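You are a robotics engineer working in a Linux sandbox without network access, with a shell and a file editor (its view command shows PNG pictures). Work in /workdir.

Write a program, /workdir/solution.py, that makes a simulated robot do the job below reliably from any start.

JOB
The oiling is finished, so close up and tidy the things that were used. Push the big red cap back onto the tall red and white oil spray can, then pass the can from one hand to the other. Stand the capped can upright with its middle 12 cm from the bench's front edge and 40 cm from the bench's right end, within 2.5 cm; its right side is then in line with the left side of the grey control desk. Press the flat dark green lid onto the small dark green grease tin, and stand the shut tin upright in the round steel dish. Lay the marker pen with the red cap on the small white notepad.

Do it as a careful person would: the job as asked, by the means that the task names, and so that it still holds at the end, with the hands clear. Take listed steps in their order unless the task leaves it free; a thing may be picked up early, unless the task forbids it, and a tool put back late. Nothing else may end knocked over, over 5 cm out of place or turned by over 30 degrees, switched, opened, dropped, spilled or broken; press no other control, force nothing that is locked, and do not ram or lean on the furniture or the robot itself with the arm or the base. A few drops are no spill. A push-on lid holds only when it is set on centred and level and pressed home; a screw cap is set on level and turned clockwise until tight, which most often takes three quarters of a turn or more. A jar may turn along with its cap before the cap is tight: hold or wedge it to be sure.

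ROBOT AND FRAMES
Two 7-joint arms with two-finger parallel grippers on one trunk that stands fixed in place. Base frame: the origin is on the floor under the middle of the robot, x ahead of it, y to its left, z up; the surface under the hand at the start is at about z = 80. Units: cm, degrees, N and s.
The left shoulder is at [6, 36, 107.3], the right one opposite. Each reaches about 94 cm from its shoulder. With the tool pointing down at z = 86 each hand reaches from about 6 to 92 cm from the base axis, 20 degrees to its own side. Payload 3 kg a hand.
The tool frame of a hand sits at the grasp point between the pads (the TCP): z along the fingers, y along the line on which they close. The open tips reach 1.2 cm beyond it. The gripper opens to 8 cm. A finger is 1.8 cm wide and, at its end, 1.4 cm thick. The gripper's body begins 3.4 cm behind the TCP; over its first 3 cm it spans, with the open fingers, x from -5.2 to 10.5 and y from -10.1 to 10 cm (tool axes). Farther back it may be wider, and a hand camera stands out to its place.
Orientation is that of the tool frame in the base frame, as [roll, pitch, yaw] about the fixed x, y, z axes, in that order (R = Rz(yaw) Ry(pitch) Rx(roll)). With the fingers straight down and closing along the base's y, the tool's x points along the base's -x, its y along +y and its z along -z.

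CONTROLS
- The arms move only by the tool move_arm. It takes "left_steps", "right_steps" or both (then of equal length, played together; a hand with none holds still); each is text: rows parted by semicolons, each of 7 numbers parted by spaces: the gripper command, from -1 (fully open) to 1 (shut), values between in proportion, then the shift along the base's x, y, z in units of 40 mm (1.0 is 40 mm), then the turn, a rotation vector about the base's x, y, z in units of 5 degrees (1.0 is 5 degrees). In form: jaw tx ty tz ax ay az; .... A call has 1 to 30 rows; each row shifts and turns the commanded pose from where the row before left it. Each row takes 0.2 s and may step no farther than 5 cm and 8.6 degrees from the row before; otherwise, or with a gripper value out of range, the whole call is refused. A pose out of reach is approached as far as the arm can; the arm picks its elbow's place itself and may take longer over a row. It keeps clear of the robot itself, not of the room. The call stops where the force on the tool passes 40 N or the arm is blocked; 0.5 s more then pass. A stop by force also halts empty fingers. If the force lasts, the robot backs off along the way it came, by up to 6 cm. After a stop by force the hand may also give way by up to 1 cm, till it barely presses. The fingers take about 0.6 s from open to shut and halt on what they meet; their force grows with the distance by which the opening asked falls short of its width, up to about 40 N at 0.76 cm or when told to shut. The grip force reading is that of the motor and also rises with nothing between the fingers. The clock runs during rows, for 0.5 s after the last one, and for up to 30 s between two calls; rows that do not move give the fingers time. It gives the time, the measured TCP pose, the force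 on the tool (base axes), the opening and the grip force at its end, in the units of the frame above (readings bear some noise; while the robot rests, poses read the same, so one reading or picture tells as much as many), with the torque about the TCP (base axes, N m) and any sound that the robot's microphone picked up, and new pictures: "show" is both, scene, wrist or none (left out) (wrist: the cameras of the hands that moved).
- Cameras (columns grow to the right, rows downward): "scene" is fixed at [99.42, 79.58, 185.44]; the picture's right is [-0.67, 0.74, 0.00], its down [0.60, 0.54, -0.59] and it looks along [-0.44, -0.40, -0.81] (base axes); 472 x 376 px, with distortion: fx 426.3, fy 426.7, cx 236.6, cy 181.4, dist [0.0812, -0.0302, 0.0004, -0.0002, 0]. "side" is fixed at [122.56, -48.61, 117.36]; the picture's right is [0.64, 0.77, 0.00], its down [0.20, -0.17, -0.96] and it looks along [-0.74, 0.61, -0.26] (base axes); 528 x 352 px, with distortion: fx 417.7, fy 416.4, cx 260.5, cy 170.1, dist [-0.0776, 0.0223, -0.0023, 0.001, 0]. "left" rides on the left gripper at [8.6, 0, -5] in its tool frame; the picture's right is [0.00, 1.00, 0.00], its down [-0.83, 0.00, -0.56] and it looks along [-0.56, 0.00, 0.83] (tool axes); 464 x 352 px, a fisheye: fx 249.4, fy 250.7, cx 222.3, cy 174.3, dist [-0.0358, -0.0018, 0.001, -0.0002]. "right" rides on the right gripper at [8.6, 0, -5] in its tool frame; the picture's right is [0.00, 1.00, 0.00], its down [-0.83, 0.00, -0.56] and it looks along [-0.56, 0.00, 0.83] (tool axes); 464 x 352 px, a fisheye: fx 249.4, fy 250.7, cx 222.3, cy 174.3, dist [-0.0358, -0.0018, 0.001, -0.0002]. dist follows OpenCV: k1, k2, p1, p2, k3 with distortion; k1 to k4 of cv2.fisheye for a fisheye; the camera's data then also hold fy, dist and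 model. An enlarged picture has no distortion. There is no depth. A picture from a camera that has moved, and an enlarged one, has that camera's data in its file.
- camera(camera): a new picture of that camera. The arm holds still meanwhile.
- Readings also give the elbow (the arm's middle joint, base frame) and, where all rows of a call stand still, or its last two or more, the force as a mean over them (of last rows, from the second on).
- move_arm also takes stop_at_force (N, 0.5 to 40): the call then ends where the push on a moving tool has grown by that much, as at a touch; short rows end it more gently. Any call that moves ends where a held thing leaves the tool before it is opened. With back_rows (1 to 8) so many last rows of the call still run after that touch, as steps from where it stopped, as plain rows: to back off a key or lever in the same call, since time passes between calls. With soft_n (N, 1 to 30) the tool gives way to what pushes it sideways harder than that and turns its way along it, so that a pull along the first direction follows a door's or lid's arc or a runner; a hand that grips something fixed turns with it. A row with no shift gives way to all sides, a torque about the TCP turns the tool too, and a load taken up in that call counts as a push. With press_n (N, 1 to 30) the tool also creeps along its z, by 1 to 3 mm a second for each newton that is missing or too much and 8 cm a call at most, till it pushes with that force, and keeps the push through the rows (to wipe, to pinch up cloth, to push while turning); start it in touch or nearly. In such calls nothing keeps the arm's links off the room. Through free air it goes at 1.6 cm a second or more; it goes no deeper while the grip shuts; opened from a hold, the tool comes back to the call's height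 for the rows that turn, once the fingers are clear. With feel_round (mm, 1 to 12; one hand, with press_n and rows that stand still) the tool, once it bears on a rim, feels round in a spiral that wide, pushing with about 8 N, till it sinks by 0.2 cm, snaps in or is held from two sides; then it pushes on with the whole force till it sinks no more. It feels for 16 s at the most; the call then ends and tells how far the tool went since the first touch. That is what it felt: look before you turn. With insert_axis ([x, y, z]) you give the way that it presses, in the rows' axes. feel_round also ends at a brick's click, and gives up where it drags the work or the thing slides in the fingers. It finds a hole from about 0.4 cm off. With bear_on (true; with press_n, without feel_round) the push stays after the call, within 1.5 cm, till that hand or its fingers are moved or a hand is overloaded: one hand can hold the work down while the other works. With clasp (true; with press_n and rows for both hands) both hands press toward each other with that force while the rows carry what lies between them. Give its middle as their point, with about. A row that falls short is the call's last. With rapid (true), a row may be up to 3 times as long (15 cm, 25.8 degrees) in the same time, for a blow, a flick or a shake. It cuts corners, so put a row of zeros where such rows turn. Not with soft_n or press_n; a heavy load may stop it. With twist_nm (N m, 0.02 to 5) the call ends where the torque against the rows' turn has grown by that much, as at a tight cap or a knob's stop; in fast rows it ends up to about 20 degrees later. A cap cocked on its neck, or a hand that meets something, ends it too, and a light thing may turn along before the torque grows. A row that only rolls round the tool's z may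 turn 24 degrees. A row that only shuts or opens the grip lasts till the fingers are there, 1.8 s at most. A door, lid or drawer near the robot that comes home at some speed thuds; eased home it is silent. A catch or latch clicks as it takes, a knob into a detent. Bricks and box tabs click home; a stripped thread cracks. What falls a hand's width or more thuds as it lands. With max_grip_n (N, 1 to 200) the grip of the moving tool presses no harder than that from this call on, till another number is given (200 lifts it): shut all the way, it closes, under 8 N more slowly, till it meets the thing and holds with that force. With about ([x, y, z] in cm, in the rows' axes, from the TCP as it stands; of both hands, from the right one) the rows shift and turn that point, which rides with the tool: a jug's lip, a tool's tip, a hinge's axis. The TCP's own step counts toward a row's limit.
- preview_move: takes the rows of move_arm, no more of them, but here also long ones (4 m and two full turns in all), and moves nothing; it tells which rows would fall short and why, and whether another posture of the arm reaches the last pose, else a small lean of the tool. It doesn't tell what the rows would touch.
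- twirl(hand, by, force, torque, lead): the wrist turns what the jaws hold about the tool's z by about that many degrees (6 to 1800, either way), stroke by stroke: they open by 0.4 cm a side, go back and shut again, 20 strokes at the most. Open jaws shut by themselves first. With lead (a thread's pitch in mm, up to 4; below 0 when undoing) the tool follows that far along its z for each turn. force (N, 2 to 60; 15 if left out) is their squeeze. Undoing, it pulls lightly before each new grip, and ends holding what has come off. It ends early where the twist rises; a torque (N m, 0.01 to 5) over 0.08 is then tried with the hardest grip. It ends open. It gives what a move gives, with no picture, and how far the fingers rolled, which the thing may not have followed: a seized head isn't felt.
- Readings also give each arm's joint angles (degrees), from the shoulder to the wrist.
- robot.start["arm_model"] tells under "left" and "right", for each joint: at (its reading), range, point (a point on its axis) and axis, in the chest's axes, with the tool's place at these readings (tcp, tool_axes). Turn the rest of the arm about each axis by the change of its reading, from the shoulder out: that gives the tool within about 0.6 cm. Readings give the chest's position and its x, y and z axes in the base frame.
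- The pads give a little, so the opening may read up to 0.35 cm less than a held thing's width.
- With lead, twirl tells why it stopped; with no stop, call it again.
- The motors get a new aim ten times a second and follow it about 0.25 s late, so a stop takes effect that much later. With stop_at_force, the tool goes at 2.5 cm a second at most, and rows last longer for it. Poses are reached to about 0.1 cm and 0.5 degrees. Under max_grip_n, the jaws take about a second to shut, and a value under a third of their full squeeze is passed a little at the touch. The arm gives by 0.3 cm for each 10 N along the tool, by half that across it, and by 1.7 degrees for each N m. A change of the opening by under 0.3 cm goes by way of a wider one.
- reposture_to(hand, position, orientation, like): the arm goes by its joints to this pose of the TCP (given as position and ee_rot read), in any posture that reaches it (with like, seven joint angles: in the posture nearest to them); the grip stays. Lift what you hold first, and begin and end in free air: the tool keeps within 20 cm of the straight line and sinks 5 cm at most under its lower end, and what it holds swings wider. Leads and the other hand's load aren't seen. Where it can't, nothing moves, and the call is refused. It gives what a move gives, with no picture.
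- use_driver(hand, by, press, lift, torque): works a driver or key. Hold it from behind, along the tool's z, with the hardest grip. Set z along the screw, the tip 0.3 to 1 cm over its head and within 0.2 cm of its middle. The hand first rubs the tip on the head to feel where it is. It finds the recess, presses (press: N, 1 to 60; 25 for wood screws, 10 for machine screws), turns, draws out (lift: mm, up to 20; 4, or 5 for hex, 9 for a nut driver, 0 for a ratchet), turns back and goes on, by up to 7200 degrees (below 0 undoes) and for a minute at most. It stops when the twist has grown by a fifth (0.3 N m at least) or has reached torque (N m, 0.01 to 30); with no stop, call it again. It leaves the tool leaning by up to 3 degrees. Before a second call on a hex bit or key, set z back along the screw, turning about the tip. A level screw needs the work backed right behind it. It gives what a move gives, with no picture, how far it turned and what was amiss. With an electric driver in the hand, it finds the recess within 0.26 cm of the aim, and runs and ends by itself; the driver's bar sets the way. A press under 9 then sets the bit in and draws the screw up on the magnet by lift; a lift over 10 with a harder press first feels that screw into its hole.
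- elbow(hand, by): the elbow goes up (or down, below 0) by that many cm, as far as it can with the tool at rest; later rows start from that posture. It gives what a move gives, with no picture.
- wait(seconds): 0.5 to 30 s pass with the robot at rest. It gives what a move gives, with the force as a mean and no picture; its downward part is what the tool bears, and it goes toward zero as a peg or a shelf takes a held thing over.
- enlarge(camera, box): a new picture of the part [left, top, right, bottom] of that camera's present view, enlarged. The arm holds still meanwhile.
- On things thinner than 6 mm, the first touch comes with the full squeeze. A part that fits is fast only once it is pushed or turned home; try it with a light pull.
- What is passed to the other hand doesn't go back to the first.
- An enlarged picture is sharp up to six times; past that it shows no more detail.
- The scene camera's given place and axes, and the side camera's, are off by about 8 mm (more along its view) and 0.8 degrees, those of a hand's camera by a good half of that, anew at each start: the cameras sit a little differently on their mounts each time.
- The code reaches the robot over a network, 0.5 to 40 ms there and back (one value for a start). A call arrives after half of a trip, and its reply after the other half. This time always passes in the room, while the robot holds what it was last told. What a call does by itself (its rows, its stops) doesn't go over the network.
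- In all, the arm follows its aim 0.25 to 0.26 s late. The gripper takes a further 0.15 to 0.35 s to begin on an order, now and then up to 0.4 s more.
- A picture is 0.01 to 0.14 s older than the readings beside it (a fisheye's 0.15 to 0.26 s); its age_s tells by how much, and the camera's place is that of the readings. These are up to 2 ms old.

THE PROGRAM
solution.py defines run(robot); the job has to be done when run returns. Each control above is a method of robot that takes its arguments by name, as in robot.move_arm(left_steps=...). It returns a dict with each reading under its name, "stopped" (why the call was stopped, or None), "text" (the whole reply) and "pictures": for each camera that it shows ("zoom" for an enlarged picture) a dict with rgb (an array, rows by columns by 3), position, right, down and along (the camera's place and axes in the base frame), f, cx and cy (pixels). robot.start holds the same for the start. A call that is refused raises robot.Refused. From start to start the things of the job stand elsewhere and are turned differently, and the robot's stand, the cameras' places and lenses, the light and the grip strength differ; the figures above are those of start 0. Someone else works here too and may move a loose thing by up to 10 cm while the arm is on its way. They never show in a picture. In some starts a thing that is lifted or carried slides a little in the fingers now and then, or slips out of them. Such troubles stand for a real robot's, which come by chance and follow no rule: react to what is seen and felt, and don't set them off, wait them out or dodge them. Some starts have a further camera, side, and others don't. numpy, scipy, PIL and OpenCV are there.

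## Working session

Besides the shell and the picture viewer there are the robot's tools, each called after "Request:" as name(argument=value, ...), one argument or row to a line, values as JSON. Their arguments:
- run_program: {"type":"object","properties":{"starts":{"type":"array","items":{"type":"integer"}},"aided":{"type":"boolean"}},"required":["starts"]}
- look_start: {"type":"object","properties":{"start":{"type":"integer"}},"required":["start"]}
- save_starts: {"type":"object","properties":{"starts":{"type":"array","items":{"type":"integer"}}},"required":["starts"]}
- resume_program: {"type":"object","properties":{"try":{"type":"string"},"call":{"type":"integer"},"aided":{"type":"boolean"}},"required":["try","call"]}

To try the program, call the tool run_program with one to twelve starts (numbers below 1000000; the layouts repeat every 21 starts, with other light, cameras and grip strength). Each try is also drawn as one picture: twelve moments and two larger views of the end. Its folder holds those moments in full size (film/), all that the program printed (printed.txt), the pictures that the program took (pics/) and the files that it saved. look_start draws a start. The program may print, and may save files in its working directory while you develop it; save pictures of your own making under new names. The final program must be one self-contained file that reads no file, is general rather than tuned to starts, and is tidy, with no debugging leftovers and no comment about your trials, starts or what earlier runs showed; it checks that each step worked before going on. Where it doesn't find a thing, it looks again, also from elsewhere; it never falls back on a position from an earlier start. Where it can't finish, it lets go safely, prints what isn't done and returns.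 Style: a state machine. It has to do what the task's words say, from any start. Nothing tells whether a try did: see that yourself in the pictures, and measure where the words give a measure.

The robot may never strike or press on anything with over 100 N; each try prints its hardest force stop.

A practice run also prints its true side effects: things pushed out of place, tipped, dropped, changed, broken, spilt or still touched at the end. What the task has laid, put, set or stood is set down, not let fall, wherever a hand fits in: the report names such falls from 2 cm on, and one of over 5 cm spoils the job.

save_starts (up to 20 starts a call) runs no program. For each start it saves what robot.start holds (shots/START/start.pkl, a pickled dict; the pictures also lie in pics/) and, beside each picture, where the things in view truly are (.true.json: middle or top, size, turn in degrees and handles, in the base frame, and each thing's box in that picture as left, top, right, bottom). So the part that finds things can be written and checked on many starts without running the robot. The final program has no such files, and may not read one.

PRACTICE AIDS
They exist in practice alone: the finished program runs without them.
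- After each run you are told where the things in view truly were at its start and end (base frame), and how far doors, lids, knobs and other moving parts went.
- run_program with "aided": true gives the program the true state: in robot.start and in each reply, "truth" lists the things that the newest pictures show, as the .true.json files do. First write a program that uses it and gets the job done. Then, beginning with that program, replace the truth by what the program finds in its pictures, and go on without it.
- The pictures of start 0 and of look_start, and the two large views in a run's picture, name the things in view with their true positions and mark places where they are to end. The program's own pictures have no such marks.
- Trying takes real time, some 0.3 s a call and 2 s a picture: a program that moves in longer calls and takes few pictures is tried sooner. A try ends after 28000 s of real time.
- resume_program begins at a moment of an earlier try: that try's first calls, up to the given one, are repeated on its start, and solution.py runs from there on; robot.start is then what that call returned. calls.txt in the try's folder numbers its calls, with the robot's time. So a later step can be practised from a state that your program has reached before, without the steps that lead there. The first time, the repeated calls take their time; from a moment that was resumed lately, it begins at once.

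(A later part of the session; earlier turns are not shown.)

```bash
cd /workdir && cat src/d_plan.py src/e_view.py
```

```text
# ----------------------------------------------------------------- planning

GOOD_RATING = 0.6
LEAST_RATING = -1.5
SIDE_GRIP = 7.8                 # how far over its foot the can is taken from the side
CARRY_HEIGHT = 0.6              # a load goes low, so that it does not fall far if it slips
TURN_HEIGHT = 4.0               # how far over the bench a toppled thing is turned
LOOK_DISTANCE = 42.0
PITCHES = np.array([0.0, 8, -8, 16, -16, 26, -26])
BENDS = np.mgrid[-16:17:2.0, -16:17:2.0].reshape(2, -1).T       # to the side, after one and two thirds of a way


@dataclass
class Load:
    """What a hand holds: the thing as it was picked up, and the hand's pose then."""
    name: str
    thing: Thing
    pose: np.ndarray
    width: float

    @property
    def offset(self):
        """How far the thing's middle lies ahead of the TCP; across, the fingers centre it."""
        return (self.thing.xy - self.pose[:2]) @ heading(self.pose[3])[:2]

    def carried(self, pose):
        """The thing, with the hand at that pose."""
        change = pose - self.pose
        return self.thing.at(pose[:3] + self.offset * heading(pose[3]),
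                             yaw=self.thing.yaw + change[3], floor=self.thing.floor + change[2])

    def pose_for(self, target, yaw):
        """The pose of that yaw which puts the thing's middle and foot at the target's."""
        xy = target.xy - self.offset * heading(yaw)[:2]
        return np.array([*xy, self.pose[2] + target.floor - self.thing.floor, yaw, self.pose[4]])

    @property
    def play(self):
        """How far it could slide down in the fingers and still be held."""
        return self.thing.floor + self.thing.height - self.pose[2] + 1.2

    def foot(self):
        """Points round its foot, slid down as far as it can, in the tool frame."""
        return (self.carried(self.pose).footprint() - self.play * UP - self.pose[:3]) @ tool_axes(self.pose)

    def height_over(self, level):
        """The height of the TCP at which it clears that level, even if it slides."""
        return level + self.thing.height + 1.2


@dataclass
class Transfer:
    rating: float
    arm: Arm
    pick: np.ndarray
    opening: float


def opening_for(thing, spare=2.2):
    return min(8.0, 2 * thing.size.radius + spare)


def rate(room, slack):
    """About the room in cm, less for joints near their stops; an overlap counts double, more than 1 cm for little."""
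    rating = np.interp(room, [-50, 0, 1, 3], [-100, 0, 1, 1.5]) - 0.05 * np.clip(14 - slack, 0, None)
    return np.where(slack > 3, rating, -99.0)


def rate_grips(arm, poses, solids, opening):
    """Rates poses by the room there and on the way down."""
    room, slack = arm.survey(np.stack([poses, raised(poses, 5.0)]), solids, opening)
    rating = rate(room.min(0), slack.min(0)) - 0.001 * np.abs(poses[..., 3] + 25 * arm.outward)
    for aim in arm.missed_aims:
        rating -= 0.7 * (np.linalg.norm((poses - aim) * [1, 1, 0, 0.15, 0], axis=-1) < 5)
    return rating


def grips(thing, yaws, pitches, ahead=0.0):
    """Poses [pitch, yaw] that hold the thing, that far ahead of its middle, with the fingertips just off its floor."""
    tips = 1.2 * np.cos(np.radians(pitches)) + 0.9 * np.abs(np.sin(np.radians(pitches)))
    heights = thing.floor + np.maximum(thing.grip, tips + 0.15)
    return np.array([[[*(thing.xy + ahead * heading(yaw)[:2]), z, yaw, pitch] for yaw in yaws]
                     for z, pitch in zip(heights, pitches)])


def place_yaws(arm, target):
    """Yaws of the hand that put a thing down as target, and what each loses by laying it askew."""
    if not target.lying:
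        return arm.yaws, 0.0
    yaws = wrapped(target.yaw, 180) + np.arange(-270.0, 271.0, 15.0)
    return yaws, np.minimum((wrapped(yaws - target.yaw, 180) / 40) ** 2, 1.2)


def plan_transfer(arms, thing, target, solids, place_solids=None, steepest=16):
    """The best hand and grip to take a thing and put it down as target, tilted as before."""
    pitches = PITCHES[np.abs(PITCHES) <= steepest]
    off_centre = 3.5 if thing.lying else 0.5
    ways = [(2.2, 0.0), (1.0, 0.0), (1.0, off_centre), (1.0, -off_centre)]
    put_down, best = {}, None
    for arm in arms:
        yaws, askew = place_yaws(arm, target)
        put_down[arm] = (rate_grips(arm, grips(target, yaws, pitches), place_solids or solids,
                                    opening_for(thing, 1.2)) - askew).max(1)
    for spare, ahead in ways:
        for arm in arms:
            yaws = wrapped(thing.yaw, 180) + np.array([-180.0, 0.0, 180.0]) if thing.lying else arm.yaws
            picks = grips(thing, yaws, pitches, ahead)
            pick_up = rate_grips(arm, picks, solids, opening_for(thing, spare))
            both = np.array([pick_up.max(1), put_down[arm]])
            rating = (0.8 * both.min(0) + 0.2 * both.max(0) - 0.025 * np.abs(pitches)
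                      - 0.25 * (2.2 - spare) - 0.2 * bool(ahead))
            k = int(rating.argmax())
            if best is None or rating[k] > best.rating:
                best = Transfer(rating[k], arm, picks[k, pick_up[k].argmax()], opening_for(thing, spare))
        if best.rating > GOOD_RATING:
            break
    return best


def plan_place(arm, target, solids):
    """The best pose in which the arm puts down what it holds as target."""
    yaws, askew = place_yaws(arm, target)
    poses = np.array([arm.load.pose_for(target, yaw) for yaw in yaws])
    rating = rate_grips(arm, poses, solids, opening_for(target, 1.2)) - askew - 0.001 * np.abs(yaws - arm.pose[3])
    if rating.max() < LEAST_RATING:
        raise Setback(f"the {arm.side} hand does not get to the place for the {arm.load.name}")
    return poses[rating.argmax()]


def plan_side_grip(arm, xy, solids):
    """The rating and pose of the best grip from the side on a can that stands at xy."""
    yaws = np.arange(-130.0, -49.0, 10.0)
    poses = np.array([[[*(xy + back * heading(yaw)[:2]), BENCH + SIDE_GRIP, yaw, 90.0] for yaw in yaws]
                      for back in (0.5, 7.0)])
    room, slack = arm.survey(poses, solids)
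    rating = rate(room.min(0), slack.min(0)) - 0.004 * np.abs(yaws + 90)
    return rating.max(), poses[0, rating.argmax()]


def plan_turn(arms, thing, spots, solids):
    """The best hand and grip to take a toppled thing and turn it over."""
    ahead = thing.size.length / 2 - thing.size.turn_grip if thing.lying else 0.0
    pitches = np.array([0.0, -12, -24] if thing.size.squat else [0.0])
    transfers = []
    for arm in arms:
        yaws = wrapped(thing.yaw) + np.array([-180.0, 180.0]) if thing.lying else arm.yaws
        for picks in grips(thing, yaws, pitches, ahead):
            pick_up = rate_grips(arm, picks, solids, opening_for(thing))
            put_down, _, _ = plan_turned_place(arm, thing, picks[0, 4], spots, solids)
            transfers.append(Transfer(min(pick_up.max(), put_down), arm, picks[pick_up.argmax()], opening_for(thing)))
    return max(transfers, key=lambda transfer: transfer.rating)


def plan_turned_place(arm, thing, pitch, spots, solids):
    """The rating, and the poses before and after the turn, for the best spot to set down a thing taken at that pitch.

    A squat thing needs less than a quarter turn: let go, it settles by itself.
    """
    turn = 90 if not thing.size.squat else 65 if thing.lying else 80
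    height = BENCH + (thing.size.turn_grip if thing.lying else thing.size.radius)
    after = np.array([[*spot.xy, height, arm.outward * yaw, pitch + turn] for spot in spots for yaw in (70, 90, 110)])
    before = raised(after, TURN_HEIGHT) * [1, 1, 1, 0, 0] + [0, 0, 0, arm.outward * 40, pitch]
    back = np.pad(-7 * tool_axes(after)[:, :, 2], ((0, 0), (0, 2)))
    room, slack = arm.survey(np.stack([before, (before + raised(after, TURN_HEIGHT)) / 2, after, after + back]), solids)
    rating = rate(room.min(0), slack.min(0)) - 0.01 * np.linalg.norm(after[:, :2] - thing.xy, axis=1)
    return rating.max(), before[rating.argmax()], after[rating.argmax()]


def plan_look(arm, point, solids):
    """A pose whose camera looks down at the point, as steeply as it can; None if there is none."""
    poses = np.array([[0, 0, 0, yaw, pitch] for yaw in range(-60, 61, 15) for pitch in (26, 18, 10, 0, -10)], float)
    poses[:, :3] = point - tool_axes(poses) @ (CAMERA_PLACE + LOOK_DISTANCE * CAMERA_LOOK)
    room, slack = arm.survey(poses, solids)
    rating = np.where((room > 3) & (slack > 6), poses[:, 4] - 0.2 * np.abs(poses[:, 3]), -np.inf)
    return poses[rating.argmax()] if np.isfinite(rating.max()) else None


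def bent_paths(start, goal, bends):
    """For each pair of bends, 25 points from the start to the goal; every eighth is a corner."""
    share = np.linspace(0, 3, 25)
    swerve = np.array([np.interp(share, range(4), [0, *bend, 0]) for bend in bends])
    paths = np.tile(np.linspace(start, goal, 25), (len(bends), 1, 1))
    paths[..., :2] += swerve[..., None] * unit(goal[:2] - start[:2])[::-1] * [-1, 1]
    return paths


def path_risks(paths, thing, solids, bench):
    """For each path, its length weighted by how ill the thing would fare if it fell there."""
    middles = (paths[:, 1:, :2] + paths[:, :-1, :2]) / 2
    feet = np.pad(middles, ((0, 0), (0, 0), (0, 1)), constant_values=BENCH)
    on_things = np.max([ramp(replace(solid, hollow=False).distance(feet) - thing.size.radius, 1.5, 0.8)
                        * min(1.0, (solid.top - BENCH) * max(thing.height, 4) / 20) for solid in solids], 0)
    off_work_area = ramp(np.abs(bench.to_bench(middles)[0] - 16), 10.5, 12.5)
    return ((0.1 + on_things + 5 * off_work_area) * np.linalg.norm(np.diff(paths[..., :2], axis=1), axis=2)).sum(1)


def plan_route(arm, goal, solids, bench):
    """The corners of a way to the goal that clears everything.

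    An empty hand goes up, across and down.  A load goes round other things, and rises only where it has to.
    """
    start, load, bends = arm.pose, arm.load, np.zeros((1, 2))
    near = np.linalg.norm((goal - start)[:2]) < 3 and np.abs((goal - start)[3:]).max() < 10
    if load:
        heights = load.height_over(BENCH + CARRY_HEIGHT) + np.r_[0:7:1.0, 7:28:1.5]
    else:
        heights = (max(start[2], goal[2]) if near else BENCH + 21) + np.r_[0:27:2.0]
    if load and not near:
        safest = path_risks(bent_paths(start, goal, BENDS), load.thing, solids, bench).argsort()[:4]
        bends = np.vstack([bends, BENDS[safest], np.outer([4, -4, 8, -8, 13, -13], [1, 1])])
    paths = bent_paths(start, goal, bends)
    poses = np.repeat(paths[:, None], len(heights), 1)
    poses[..., 2] = heights[:, None]

    def survey(poses):
        return arm.survey(poses, solids, max(arm.opening, arm.width), load)

    room, slack = survey(poses)
    ends, _ = survey(np.array([poses[0, 0, 0], at_height(goal, max(heights[0], goal[2]))]))
    wanted = np.minimum(2.2, np.linspace(*ends.clip(0.6), 25) + np.hanning(25) * 6)
    shortfall = np.maximum.accumulate(np.maximum(wanted - room, 0)[:, ::-1], 1)[:, ::-1] ** 2
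    levels = (shortfall + (0.03 if load else 0.005) * heights[:, None]).argmin(1)
    needed = heights[levels]
    if not load:
        return [at_height(pose, max(pose[2], needed.max())) for pose in (start, goal)] + [goal]

    needed[:, [0, -1]] = np.maximum(needed[:, [0, -1]], [start[2], goal[2]])
    stairs = np.minimum(np.maximum.accumulate(needed, 1)[:, 1:], np.maximum.accumulate(needed[:, ::-1], 1)[:, :0:-1])
    exposure = ((stairs - heights[0] + 1) * np.linalg.norm(np.diff(paths[..., :2], axis=1), axis=2)).sum(1)
    strained = np.take_along_axis(slack, levels[:, None], 1).min((1, 2)) < 3
    best = (np.take_along_axis(shortfall, levels[:, None], 1).max((1, 2)) + 0.003 * exposure
            + 0.02 * path_risks(paths, load.thing, solids, bench) + 10 * (strained & bends.any(1))).argmin()

    corners, before = [], start[2]
    for k, height in enumerate(stairs[best]):
        if abs(height - before) > 0.05 or (k in (8, 16) and bends[best].any()):
            corners += [at_height(paths[best, k], before), at_height(paths[best, k], height)]
        before = height
    return [*corners, at_height(goal, before), goal]


# ----------------------------------------------------------------- pictures

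WIDE_BOX = [75, 25, 375, 325]
FINGER_BOX = [90, 200, 355, 351]
CLOSE_BOX = [120, 130, 330, 340]


def climb(score, start, steps, rounds=5):
    """Searches round the start on ever finer grids; returns the best point and its score."""
    best = np.array(start, float)
    grid = np.stack(np.meshgrid(*[np.arange(-2, 3)] * len(best)), -1).reshape(-1, len(best)) * steps
    for _ in range(rounds):
        scores = score(best + grid)
        best, grid = best + grid[scores.argmax()], grid / 2
    return best, float(scores.max())


def sample(image, pixels, border=cv2.BORDER_REPLICATE):
    """The image's values at pixels of any shape."""
    flat = pixels.reshape(-1, 2).astype(np.float32)
    rows = np.pad(flat, ((0, -len(flat) % 1024), (0, 0))).reshape(-1, 1024, 2)
    values = cv2.remap(image, rows, None, cv2.INTER_LINEAR, borderMode=border).reshape(-1, *image.shape[2:])
    return values[:len(flat)].reshape(pixels.shape[:-1] + image.shape[2:])


def blurred(image, sigma):
    return cv2.GaussianBlur(image, (0, 0), sigma)


def slopes(image):
    return cv2.Sobel(image, -1, 1, 0) / 8, cv2.Sobel(image, -1, 0, 1) / 8


class View:
    """An enlarged picture of a hand's camera."""

    def __init__(self, picture, arm):
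        self.arm, self.tcp, self.tool, self.width = arm, arm.position, arm.axes, arm.width
        self.given_place = np.array(picture["position"], float)
        self.axes = np.column_stack([picture["right"], picture["down"], picture["along"]])
        self.f, self.centre = picture["f"], np.array([picture["cx"], picture["cy"]])
        self.rgb = picture["rgb"].astype(np.float32)
        self.shade = np.log(self.rgb + 30)
        self.open = np.ones(self.rgb.shape[:2], np.float32)
        self.colours, self.edges = {}, {}

    @property
    def eye(self):
        return self.given_place + self.tool @ self.arm.camera_shift

    def project(self, points):
        seen = (points - self.eye) @ self.axes
        return seen[..., :2] / np.maximum(seen[..., 2:], 0.1) * self.f + self.centre

    def trace(self, points, tangents):
        """Pixels of points on lines, the lines' normals there, and the tangents' lengths in pixels."""
        pixels = self.project(points)
        along = (self.project(points + 0.01 * tangents) - pixels) * 100
        return pixels, unit(along[..., ::-1] * [1, -1]), np.linalg.norm(along, axis=-1)

    def hide(self, points):
        """Leaves the part of the picture that the points span out of all searches."""
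        hull = cv2.convexHull(np.clip(self.project(points), -2000, 2000).astype(np.int32))
        cv2.fillConvexPoly(self.open, hull, 0.0)

    def hide_fingers(self):
        for side in (-1, 1):
            corners = [[x, side * (self.width / 2 + y), z] for x in (-1.0, 1.0)
                       for y, z in ((-0.1, 1.45), (1.6, 1.45), (-0.1, -3.4), (4.5, -3.4))]
            self.hide(self.tcp + corners @ self.tool.T)

    def overlooks(self, xy):
        """Whether it looks down on that place steeply enough to tell what is there."""
        return np.linalg.norm(xy - self.eye[:2], axis=-1) < 2 * (self.eye[2] - BENCH)

    def shows(self, pixels):
        return sample(self.open, pixels, cv2.BORDER_CONSTANT)

    def step(self, points, tangents, image):
        """How much the image rises across the lines, to their left as the picture shows them."""
        pixels, normals, _ = self.trace(points, tangents)
        return sample(image, pixels + normals) - sample(image, pixels - normals), pixels

    def edge(self, pixels, normals, sigma):
        """Squared contrast across the normals and along them, at that blur."""
        if sigma not in self.edges:
            dx, dy = slopes(blurred(self.shade, 0.9))
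            self.edges[sigma] = blurred(np.dstack([(dx * dx).mean(2), (dx * dy).mean(2), (dy * dy).mean(2)]), sigma)
        xx, xy, yy = np.moveaxis(sample(self.edges[sigma], pixels), -1, 0)
        nx, ny = normals[..., 0], normals[..., 1]
        across = np.maximum(xx * nx * nx + 2 * xy * nx * ny + yy * ny * ny, 0)
        return across, xx + yy - across

    def read_colours(self, bench, things):
        """Maps how red, green and so on each pixel is, with the bare bench top as the grey."""
        xy = bench.to_base(*np.mgrid[1:WORK_DEPTH - 2, 1:WORK_LENGTH]).reshape(-1, 2)
        points = np.column_stack([xy, np.full(len(xy), BENCH)])
        for thing in things:
            points = points[replace(thing.solid(), hollow=False).distance(points) > 1.5]
        pixels = self.project(points)
        pixels = pixels[self.shows(pixels) > 0.99]
        grey = np.percentile(sample(self.rgb, pixels) if len(pixels) > 15 else self.rgb.reshape(-1, 3), 55, axis=0)
        r, g, b = np.moveaxis(blurred(self.rgb, 1.0) / grey, -1, 0)
        light = (r + g + b) / 3
        red, green, yellow = ((r - g) / (light + 0.1), (g - (r + b) / 2) / (light + 0.1),
                              (np.minimum(r, g) - b) / (light + 0.1))
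        grey = ramp(np.abs(red), 0.25, 0.12) * ramp(np.abs(yellow), 0.14, 0.08)
        greenish = ramp(green, 0.45, 0.3) * ramp(red, 0.1, 0.03)
        reddish = ramp(red, 0.12, 0.35) * ramp(yellow, 0.3, 0.15)
        self.colours = {
            "red": reddish,
            "bright red": reddish * ramp(r, 0.6, 0.8),
            "deep red": reddish * ramp(r, 0.85, 0.65),
            "red band": cv2.dilate(reddish, np.ones((5, 5))),
            "green": greenish * ramp(green, 0.02, 0.055) * ramp(light, 0.95, 0.8),
            "dark": greenish * ramp(green, -0.02, 0.03) * ramp(light, 0.7, 0.5),
            "cream": ramp(yellow, 0.05, 0.12) * ramp(yellow, 0.6, 0.45) * ramp(light, 0.25, 0.5),
            "white": grey * (0.6 * ramp(light, 0.55, 0.8) + 0.4 * ramp(light, 0.98, 1.12)),
            "pale": grey * ramp(light, 0.35, 0.55),
        }


def find_camera_shift(view):
    """By how much the camera sits off its given place, from where it sees the dark finger pads."""
    gap = view.width / 2
    corners = np.array([[0.88, gap, 1.34], [0.88, gap + 0.9, 1.34], [0.88, gap + 0.9, -0.58],
                        [0.88, gap + 0.82, -0.58], [-0.88, gap + 0.82, -0.58], [-0.88, gap, -0.58], [-0.88, gap, 0.2]])
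    lines = [(np.linspace(corners[k], corners[k + 1], 10)[2:-2], corners[k + 1] - corners[k]) for k in (0, 1, 3, 4, 5)]
    points = np.vstack([line * [1, side, 1] for line, _ in lines for side in (1, -1)])
    tangents = np.repeat([way * [side, 1, side] for _, way in lines for side in (1, -1)], 6, axis=0)
    points = view.eye + (points - CAMERA_PLACE) @ view.tool.T
    grey = view.shade.mean(2)

    def score(shifts, image):
        rise, _ = view.step(points - (shifts @ view.tool.T)[:, None], tangents @ view.tool.T, image)
        return rise.mean(1)

    coarse, fine = blurred(grey, 4.0), blurred(grey, 1.2)
    ticks = np.arange(-1.6, 1.61, 0.1)
    shifts = np.stack(np.meshgrid(ticks, ticks, ticks), -1).reshape(-1, 3)
    return climb(lambda shifts: score(shifts, fine), shifts[score(shifts, coarse).argmax()], 0.05)
```

```bash
cd /workdir && cat src/f_find.py
```

```text
# ----------------------------------------------------- finding the things

@dataclass(frozen=True)
class Looks:
    """How a round thing looks; places are measured along its axis, from its foot."""
    rings: tuple                # place, radius, the way that end faces (0: seen from all sides)
    sides: tuple = ()           # from, to, radius
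    side_colours: tuple = ()    # place, colour
    face_colours: tuple = ()    # place, radius, the way it faces, colour


CAN_SIDE = ((0.7, "red band"), (7.0, "pale"), (11.0, "pale"))
LOOKS = {
    "can": Looks(((0.0, 3.1, -1), (12.88, 3.17, 1), (14.45, 1.22, 1)), ((0.3, 13.0, 3.17),), CAN_SIDE,
                 ((13.8, 2.5, 1, "pale"),)),
    "capped can": Looks(((0.0, 3.1, -1), (17.4, 3.1, 1)), ((0.3, 17.0, 3.2),),
                        CAN_SIDE + ((14.0, "red"), (16.5, "red")), ((17.6, 2.6, 1, "red"),)),
    "cap": Looks(((0.0, 3.18, -1), (4.45, 3.1, 1)), ((0.2, 4.0, 3.16),), ((0.8, "red"), (3.5, "red")),
                 ((4.55, 1.0, 1, "red"), (4.55, 2.6, 1, "bright red"), (0.0, 2.6, -1, "deep red"))),
    "tin": Looks(((0.0, 2.24, -1), (5.0, 2.19, 1)), ((0.2, 5.0, 2.19),), ((0.8, "dark"), (4.2, "dark")),
                 ((5.0, 0.6, 1, "cream"), (4.8, 1.3, 1, "cream"))),
    "shut tin": Looks(((0.0, 2.24, -1), (5.25, 2.29, 1)), ((0.2, 4.3, 2.19),), ((0.8, "dark"), (4.0, "dark")),
                      ((5.25, 1.9, 1, "green"),)),
    "lid": Looks(((0.0, 2.32, -1), (0.85, 2.31, 1)), (), (), ((0.9, 1.9, 1, "green"),)),
    "pen": Looks(((0.0, 0.8, -1), (13.5, 0.8, 1)), ((0.0, 8.5, 0.8), (8.7, 13.3, 0.9)),
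                 ((0.4, "red"), (2.0, "white"), (7.0, "white"), (9.5, "red"), (11.0, "red"), (12.5, "red"))),
    "dish": Looks(((3.6, 7.4, 0), (2.1, 6.05, 0))),
}


def round_frame(thing, spots, eye):
    """Foot, axis, and two ways across the axis (toward the eye and aside), for spots [x, y, yaw]."""
    foot = np.column_stack([spots[:, :2], np.full(len(spots), thing.floor)])
    axis = np.tile(UP, (len(spots), 1))
    if thing.upturned:
        foot, axis = foot + thing.size.length * UP, -axis
    if thing.lying:
        turn = np.radians(spots[:, 2])
        axis = np.column_stack([np.cos(turn), np.sin(turn), 0 * turn])
        foot = foot + thing.size.radius * UP - thing.size.length / 2 * axis
    height = ((eye - foot) * axis).sum(1, keepdims=True)
    toward = eye - foot - height * axis
    reach = np.linalg.norm(toward, axis=1, keepdims=True) + 1e-9
    return (foot[:, None], axis[:, None], (toward / reach)[:, None], np.cross(axis, toward / reach)[:, None],
            height, reach)


def pad_points(thing, spots, u, v):
    turn = np.radians(spots[:, 2:3])
    c, s = np.cos(turn), np.sin(turn)
    u, v = u * thing.size.length / 2, v * thing.size.radius
    return np.dstack([spots[:, :1] + c * u - s * v, spots[:, 1:2] + s * u + c * v,
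                      0 * c * u + thing.floor + PAD_THICKNESS])


def outline(thing, spots, eye):
    """Points on the edges that the eye would see of the thing at each spot, with tangents and weights."""
    if thing.kind == "pad":
        long, short = np.linspace(-0.9, 0.9, 12), np.linspace(-0.85, 0.85, 8)
        u, v = np.r_[long, long, np.repeat([-1, 1], 8)], np.r_[np.repeat([-1, 1], 12), short, short]
        points = pad_points(thing, spots, u, v)
        tangents = pad_points(thing, spots, u + (abs(v) == 1) / 6, v + (abs(u) == 1) / 4) - points
        return points, tangents, np.ones(points.shape[:2])
    foot, axis, toward, aside, height, reach = round_frame(thing, spots, eye)
    looks, parts = LOOKS[thing.kind], []
    turn = np.linspace(0, 2 * np.pi, 28, endpoint=False)[:, None]
    out, round_ = np.cos(turn) * toward + np.sin(turn) * aside, np.cos(turn) * aside - np.sin(turn) * toward
    for place, radius, facing in looks.rings:
        face_seen, side_seen = facing * (height - place) > 0, np.cos(turn.T) * reach > radius
        weight = np.where(face_seen & side_seen, 0.3, face_seen | side_seen | (facing == 0))
        parts.append((foot + place * axis + radius * out, radius * turn[1] * round_, weight))
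    for start, end, radius in looks.sides:
        cos = np.minimum(radius / reach, 1)[..., None]
        places = np.linspace(start, end, 15)[1::2, None]
        for way in (-1, 1):
            points = foot + places * axis + radius * (cos * toward + way * np.sqrt(1 - cos ** 2) * aside)
            parts.append((points, 0 * points + axis * (end - start) / 7, np.tile(reach > 1.2 * radius, 7)))
    return tuple(np.hstack(part) for part in zip(*parts))


def patches(thing, spots, eye):
    """Points on the thing at each spot, by colour, each weighted by how squarely the eye sees it."""
    if thing.kind == "pad":
        u, v = np.mgrid[-0.9:0.91:0.3, -0.85:0.86:0.425].reshape(2, -1)
        return [("white", pad_points(thing, spots, u, v), np.ones((len(spots), len(u))))]
    foot, axis, toward, aside, _, _ = round_frame(thing, spots, eye)
    looks, found = LOOKS[thing.kind], []

    def outward(turns):
        return np.cos(turns)[:, None] * toward + np.sin(turns)[:, None] * aside

    for place, colour in looks.side_colours:
        normals = outward(np.radians([-40, -20, 0, 20, 40]))
        found.append((colour, foot + place * axis + 0.95 * thing.size.radius * normals, normals))
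    for place, radius, facing, colour in looks.face_colours:
        colour = "red" if thing.lying and "red" in colour else colour       # only light from above tells the shades
        found.append((colour, foot + place * axis + radius * outward(np.arange(8) * np.pi / 4), facing * axis))
    return [(colour, points, np.maximum((unit(eye - points) * normals).sum(-1), 0)) for colour, points, normals in found]


def colour_match(view, thing, spots):
    """For each spot, how well the worst and the average of the thing's colours agree with the picture."""
    sums, weights = {}, {}
    for colour, points, weight in patches(thing, spots, view.eye):
        if weight.any():
            pixels = view.project(points)
            weight = weight * view.shows(pixels)
            sums[colour] = sums.get(colour, 0) + (sample(view.colours[colour], pixels) * weight).sum(1)
            weights[colour] = weights.get(colour, 0) + weight.sum(1)
    if not sums:
        return np.ones(len(spots))
    shares = np.array([(sums[colour] + 0.3) / (weights[colour] + 0.5) for colour in sums])
    return np.sqrt(shares.min(0) * shares.mean(0))


def edge_match(view, thing, spots, sigma):
    """For each spot: the share of the outline that lies on edges, their contrast, and the share in view."""
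    points, tangents, weight = outline(thing, spots, view.eye)
    pixels, normals, length = view.trace(points, tangents)
    whole = (weight * length).sum(1) + 1e-6
    weight = weight * length * view.shows(pixels)
    seen = weight.sum(1) + 1e-6
    across, along = view.edge(pixels, normals, sigma)
    support = ((across - along) / (across + along + 1.2e-4) * weight).sum(1) / seen
    return support, (np.maximum(across - along, 0) ** 0.3 * weight).sum(1) / seen, seen / whole


def search_spots(view, thing, bench):
    """Spots all over the part of the work area that the view shows."""
    step = 0.8 if thing.lying else np.clip(7 * (view.eye[2] - thing.floor - thing.height) / view.f, 0.4, 0.8)
    xy = bench.to_base(*np.mgrid[-2:WORK_DEPTH + 1:step, 0:WORK_LENGTH:step]).reshape(-1, 2)
    pixels = view.project(np.column_stack([xy, np.full(len(xy), thing.floor + thing.height / 2)]))
    xy = xy[((pixels > -20) & (pixels < np.add(view.open.shape[::-1], 20))).all(1) & view.overlooks(xy)]
    yaws = np.arange(0, 180 if thing.kind == "pad" else 360, 12.0) if thing.lying else [0.0]
    return np.column_stack([np.repeat(xy, len(yaws), 0), np.tile(yaws, len(xy))])


def refine(view, thing):
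    """Fits the outline to the picture, starting from where the thing is; returns it and a certainty."""
    free = 3 if thing.lying else 2
    spot = [thing.x, thing.y, thing.yaw][:free]
    for sigma, step, rounds in ((2.5, 0.3, 2), (0.8, 0.1, 3)):
        spot, _ = climb(lambda spots: edge_match(view, thing, spots, sigma)[1], spot,
                        np.array([step, step, 12 * step])[:free], rounds)
    support, _, seen = edge_match(view, thing, spot[None], 0.8)
    certainty = max(support[0], 0) * colour_match(view, thing, spot[None])[0] * ramp(seen[0], 0.1, 0.8)
    return thing.at(spot, yaw=float(spot[2]) if thing.lying else 0.0), float(certainty)


def is_gone(view, thing):
    """Whether the view shows the thing's place, but no such thing there."""
    _, _, seen = edge_match(view, thing, np.array([[thing.x, thing.y, thing.yaw]]), 0.8)
    return view.overlooks(thing.xy) and seen[0] > 0.7 and refine(view, thing)[1] < 0.2


def sightings(view, thing, bench):
    """The best few fits of such a thing in the view, each with its certainty."""
    spots = search_spots(view, thing, bench)
    if not len(spots):
        return []
    colour = colour_match(view, thing, spots)
    keep = np.argsort(-colour)[:1500 if thing.lying else 5000]
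    keep = keep[colour[keep] > 0.3]
    if not len(keep):
        return []
    spots = spots[keep]
    support, _, seen = edge_match(view, thing, spots, 2.5)
    score, found = colour[keep] * (support + 0.3) * ramp(seen, 0.2, 0.6), []
    least = max(0.6 * score.max(), 0.15)
    while len(found) < 3 and score.max() > least:
        spot = spots[score.argmax()]
        found.append(refine(view, thing.at(spot, yaw=spot[2])))
        score[np.linalg.norm(spots[:, :2] - spot[:2], axis=1) < 2] = 0
    return found


def on_floor(view, thing, floor):
    """The thing fitted anew, along the same line of sight but resting at another height."""
    drop = view.eye[2] - thing.height / 2
    xy = view.eye[:2] + (thing.xy - view.eye[:2]) * (drop - floor) / (drop - thing.floor)
    return refine(view, thing.at(xy, floor=floor))[0]


def find_lid_offset(view, lid, tin):
    """The shift that brings the held lid right over the tin, or None if the picture does not tell.

    The tin's brown inside shows as a crescent between its rim and the lid's lower edge.
    """
    brown = blurred(view.shade[..., 0] - view.shade[..., 1], 1.5)
    toward = math.degrees(math.atan2(view.eye[1] - lid.y, view.eye[0] - lid.x))
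    outward = np.array([heading(toward + turn) for turn in range(-60, 61, 3)])

    def fit(thing, height, radius, sign):
        def score(spots):
            centres = np.column_stack([spots, np.full(len(spots), height)])
            return sign * view.step(centres[:, None] + radius * outward, np.cross(UP, outward), brown)[0].mean(1)

        spots = thing.xy + np.mgrid[-0.6:0.61:0.04, -0.6:0.61:0.04].reshape(2, -1).T
        return climb(score, spots[score(spots).argmax()], 0.02, 3)

    edge, edge_contrast = fit(lid, lid.floor, 2.33, -1)
    rim, rim_contrast = fit(tin, tin.floor + tin.height, 2.2, 1)
    return rim - edge if edge_contrast > 0.018 and rim_contrast > 0.025 else None


def find_bench(view):
    """The bench's front right corner, as the two edges where its top ends against darker things."""
    run = np.arange(1.0, 27.0, 1.4)
    grey = blurred(view.shade.mean(2), 1.5)

    def score(corners):
        turn = np.radians(corners[:, 2:])
        inward = np.dstack([np.cos(turn), np.sin(turn), 0 * turn])
        leftward = np.cross(UP, inward)
        corner = np.pad(corners[:, None, :2], ((0, 0), (0, 0), (0, 1)), constant_values=BENCH)
        rises = [np.tanh(view.step(corner + run[:, None] * way, sign * way, grey)[0] / 0.1).mean(1)
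                 for way, sign in ((leftward, -1), (inward, 1))]
        return np.minimum(*rises) + 0.3 * np.maximum(*rises)

    corners = np.mgrid[34:66:0.5, -64:-24:0.5, -6:7:2.0].reshape(3, -1).T
    corner, quality = climb(score, corners[score(corners).argmax()], [0.2, 0.2, 0.6])
    return Bench(*corner) if quality > 0.7 else None
```

```bash
cd /workdir && cat src/g_place.py
```

```text
# ------------------------------------------------- looking and handling

NAMES = ("dish", "pad", "cap", "can", "tin", "pen", "lid")      # one that is found may cover those after it
BASE_OF = {"cap": "can", "lid": "tin", "tin": "dish", "pen": "pad"}
SEAT_OF = {"cap": 13.05, "lid": 4.35, "tin": DISH_FLOOR, "pen": PAD_THICKNESS}      # over the base's foot
NOWHERE = (math.inf, math.inf)
LOOK_ROUNDS = (((14, 14), (14, 38), (18, 58), (18, 82)),        # depth and length on the bench
               ((10, 26), (22, 48), (10, 70), (16, 98)),
               ((22, 6), (22, 28), (8, 48), (24, 68), (24, 90)))


class Workplace:
    """The two arms and what is known of the bench, with the ways to look at things and to handle them."""

    def __init__(self, robot):
        self.robot = robot
        self.left, self.right = self.arms = Arm(robot, "left"), Arm(robot, "right")
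        self.bench = None
        self.loose = list(NAMES)
        self.things = {}
        self.set_at = dict.fromkeys(NAMES, NOWHERE)
        self.missed_at = dict.fromkeys(NAMES, NOWHERE)

    def held(self):
        return [arm.load.name for arm in self.arms if arm.load]

    def solids(self, *without):
        things = [thing.solid() for name, thing in self.things.items() if name not in (*without, *self.held())]
        return things + self.bench.equipment()

    def floor_under(self, thing):
        dish, pad = self.things.get("dish"), self.things.get("pad")
        if thing.kind in ("dish", "pad") or thing.perched:
            return thing.floor
        if dish and thing.gap(dish.xy) < 0.75 * dish.size.radius:
            return BENCH + DISH_FLOOR
        if pad and pad.solid().distance(np.array([thing.x, thing.y, BENCH])) < 0:
            return BENCH + PAD_THICKNESS
        return BENCH

    def is_out_of_sight(self, name):
        """Whether the thing is in a hand, or under its cap or lid that has fallen onto it."""
        covered = [BASE_OF[top] for top, thing in self.things.items() if thing.perched and top not in self.held()]
        return name in self.held() + covered

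    # ---- looking

    def picture(self, arm, box):
        arm.rest(1)
        return View(self.robot.enlarge(camera=arm.side, box=box)["pictures"]["zoom"], arm)

    def look(self, arm):
        view = self.picture(arm, WIDE_BOX)
        view.hide_fingers()
        if arm.load:
            view.hide(arm.load.carried(arm.pose).hull(0.25))
        view.read_colours(self.bench, self.things.values())
        return view

    def measure_bench(self):
        """Finds the bench's corner, and where the hands' cameras really sit."""
        for x, y, z in ((59, -38, 114), (54, -46, 118), (62, -30, 122)):
            self.right.move(np.array([x, y, z, 0.0, 20.0]))
            view = self.picture(self.right, WIDE_BOX)
            self.bench = find_bench(view)
            if self.bench:
                break
        else:
            raise Setback("the bench's corner is not to be seen")
        for arm, lengths in ((self.right, (20, 8, 32)), (self.left, (94, 104, 84))):
            best = 0.0
            for length in lengths:
                self.travel(arm, np.r_[self.bench.to_base(4, length), BENCH + 22, 0, 40])
                shift, contrast = find_camera_shift(self.picture(arm, FINGER_BOX))
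                if contrast > best:
                    arm.camera_shift, best = shift, contrast
                if contrast > 0.25:
                    break
        self.bench = find_bench(view) or self.bench

    def look_round(self):
        """Finds all things anew, from above."""
        missing = self.loose
        for spots in LOOK_ROUNDS:
            views = []
            for depth, length in spots:
                point = np.r_[self.bench.to_base(depth, length), BENCH]
                arm = self.left if point[1] > 2 else self.right
                pose = plan_look(arm, point, self.solids())
                if pose is not None:
                    arm.opening = 8.0
                    self.travel(arm, pose)
                    views.append(self.look(arm))
            missing = self.recognise(views, missing, self.find_fallen)
            if not missing:
                return
        raise Setback("not to be seen: " + ", ".join(missing))

    def look_again(self, arm, name):
        """Finds the thing anew from where the hand is; tells about how far it has moved.

        If it is not found, a look from above has to tell first whether it is still there.
        """
        before = self.things[name]
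        if self.recognise([self.look(arm)], [name], self.find) and before.gap(self.missed_at[name]) > 1.0:
            self.missed_at[name] = before.xy
            raise Setback(f"the {name} is not seen where it was")
        thing = self.things[name]
        return thing.gap(before.xy) + abs(math.radians(thing.turn_from(before))) * thing.size.length / 4

    def recognise(self, views, sought, find):
        """Takes from the views the places of the things sought, and of others that have plainly moved.

        Returns the names of those sought in vain.
        """
        missing = []
        for name in self.loose:
            if self.is_out_of_sight(name):
                continue
            known = self.things.get(name)
            if name in sought or (known and any(is_gone(view, known) for view in views)):
                unplaced = Thing(name, 0.0, 0.0, lying=name in ("pen", "pad"))
                thing, certainty = find(views, known) if known else self.find(views, unplaced)
                if certainty > (0.2 if known and thing.is_like(known) else 0.33 if name == "can" else 0.45):
                    self.things[name] = thing.pointing_as(known) if known else thing
                elif name in sought:
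                    missing.append(name)
            if name in self.things and name not in ("dish", "pad", *missing):
                for view in views:
                    view.hide(self.things[name].hull(0.1))
        return missing

    def find(self, views, expected):
        """The thing as the view that shows it best has it, and how certain that is."""
        fits = [(*refine(view, expected), view) for view in views]
        fits += [(*fit, view) for view in views if not expected.perched for fit in sightings(view, expected, self.bench)]
        thing, certainty, view = max(fits, key=lambda fit: fit[1], default=(expected, 0.0, None))
        floor = self.floor_under(thing)
        return on_floor(view, thing, floor) if view and floor != thing.floor else thing, certainty

    def find_fallen(self, views, expected):
        """The same, but it may have fallen onto its base, or fallen over."""
        kind, upright = expected.kind, replace(expected, lying=False, upturned=False, floor=BENCH)
        if kind in ("cap", "lid") and BASE_OF[kind] in self.things:
            base = self.things[BASE_OF[kind]]
            perched = self.find(views, upright.at(base.xy, floor=base.floor + SEAT_OF[kind]))
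            if perched[1] > 0.5:
                return perched
        best = self.find(views, upright if expected.perched or expected.toppled else expected)
        if best[1] > 0.8 or kind in ("dish", "pad", "pen", "lid"):
            return best
        forms = [replace(upright, lying=True)] + [replace(upright, upturned=True)] * (kind == "cap")
        toppled = max((self.find(views, form) for form in forms), key=lambda fit: fit[1])
        return toppled if toppled[1] > max(best[1] + 0.1, 0.62) else best

    # ---- handling

    def travel(self, arm, goal):
        other = self.left if arm is self.right else self.right
        if not other.load:
            self.park(other)
        *way, last = plan_route(arm, goal, self.solids(), self.bench)
        if last[2] < min(way[-1][2] - 1, BENCH + 20):
            arm.move(*way)
            arm.descend(last)
        else:
            arm.move(*way, last)

    def park(self, arm):
        if np.linalg.norm(arm.position - arm.home[:3]) > 3:
            arm.opening = 8.0
            arm.move(*plan_route(arm, arm.home, self.solids(), self.bench))

    def pick(self, name, plan):
        """Goes down to the thing, looking at it on the way, and grips it; returns the arm that holds it."""
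        for _ in range(5):
            transfer, planned = plan(), self.things[name]
            if transfer.rating < LEAST_RATING:
                raise Setback(f"no hand gets at the {name}")
            arm, over = transfer.arm, max(planned.height - planned.grip, 0.0) + 2.2
            hold = Load(name, planned, transfer.pick, 0.0)

            def grip():
                thing = self.things[name]
                return hold.pose_for(thing, hold.pose[3] + thing.turn_from(planned))

            arm.opening = transfer.opening
            self.travel(arm, raised(grip(), over + 3.5))
            if self.look_again(arm, name) < 1.2:
                arm.descend(raised(grip(), over))
                if self.look_again(arm, name) < 0.5:
                    break
        else:
            raise Setback(f"the {name} does not keep still")
        pose = grip()
        arm.settle(raised(pose, over), 0.15)
        if arm.feel(-over * UP, 5.0, pace=0.35):
            if arm.position[2] > pose[2] + min(0.8, planned.height / 2):
                arm.missed_aims.append(pose)
                raise Setback(f"the hand met something on its way to the {name}")
            pose = at_height(pose, arm.position[2] + 0.2)
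        arm.settle(pose, 0.15)
        self.close(arm, name, self.things[name])
        return arm

    def close(self, arm, name, thing):
        arm.set_opening(0.0)
        if abs(arm.width - 2 * thing.size.radius) > 0.5:
            raise Setback(f"the fingers missed the {name}")
        arm.load = Load(name, thing, arm.pose, arm.width)
        arm.snapped = False
        self.set_at[name] = NOWHERE

    def let_go(self, arm, opening):
        arm.load = None
        arm.set_opening(opening)

    def lower(self, arm, floor):
        """Lowers what the arm holds till it rests, at about that height, and lets go of it."""
        load = arm.load
        if not arm.feel((floor - 1.0 - load.carried(arm.pose).floor) * UP, 3.0, pace=0.25):
            raise Setback(f"the {load.name} met nothing to rest on")
        thing = load.carried(arm.pose)
        if thing.floor > floor + load.play + 0.5:
            raise Setback(f"the {load.name} met something on its way down")
        self.let_go(arm, opening_for(thing, 1.2 if thing.size.radius < 3 else 2.2))
        self.things[load.name] = replace(thing, floor=floor)
        self.set_at[load.name] = thing.xy

    def rise(self, arm, name):
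        """Takes the open hand up and off the thing."""
        thing = self.things[name]
        arm.move(at_height(arm.pose, thing.floor + thing.height + 5.0), pace=2.0)

    def set_down(self, arm, floor):
        name = arm.load.name
        self.lower(arm, floor)
        self.rise(arm, name)

    def put(self, arm, target):
        """Carries what the arm holds to a free place and sets it down there."""
        place = plan_place(arm, target, self.solids())
        self.travel(arm, at_height(place, arm.load.height_over(target.floor + CARRY_HEIGHT)))
        self.set_down(arm, target.floor)
```

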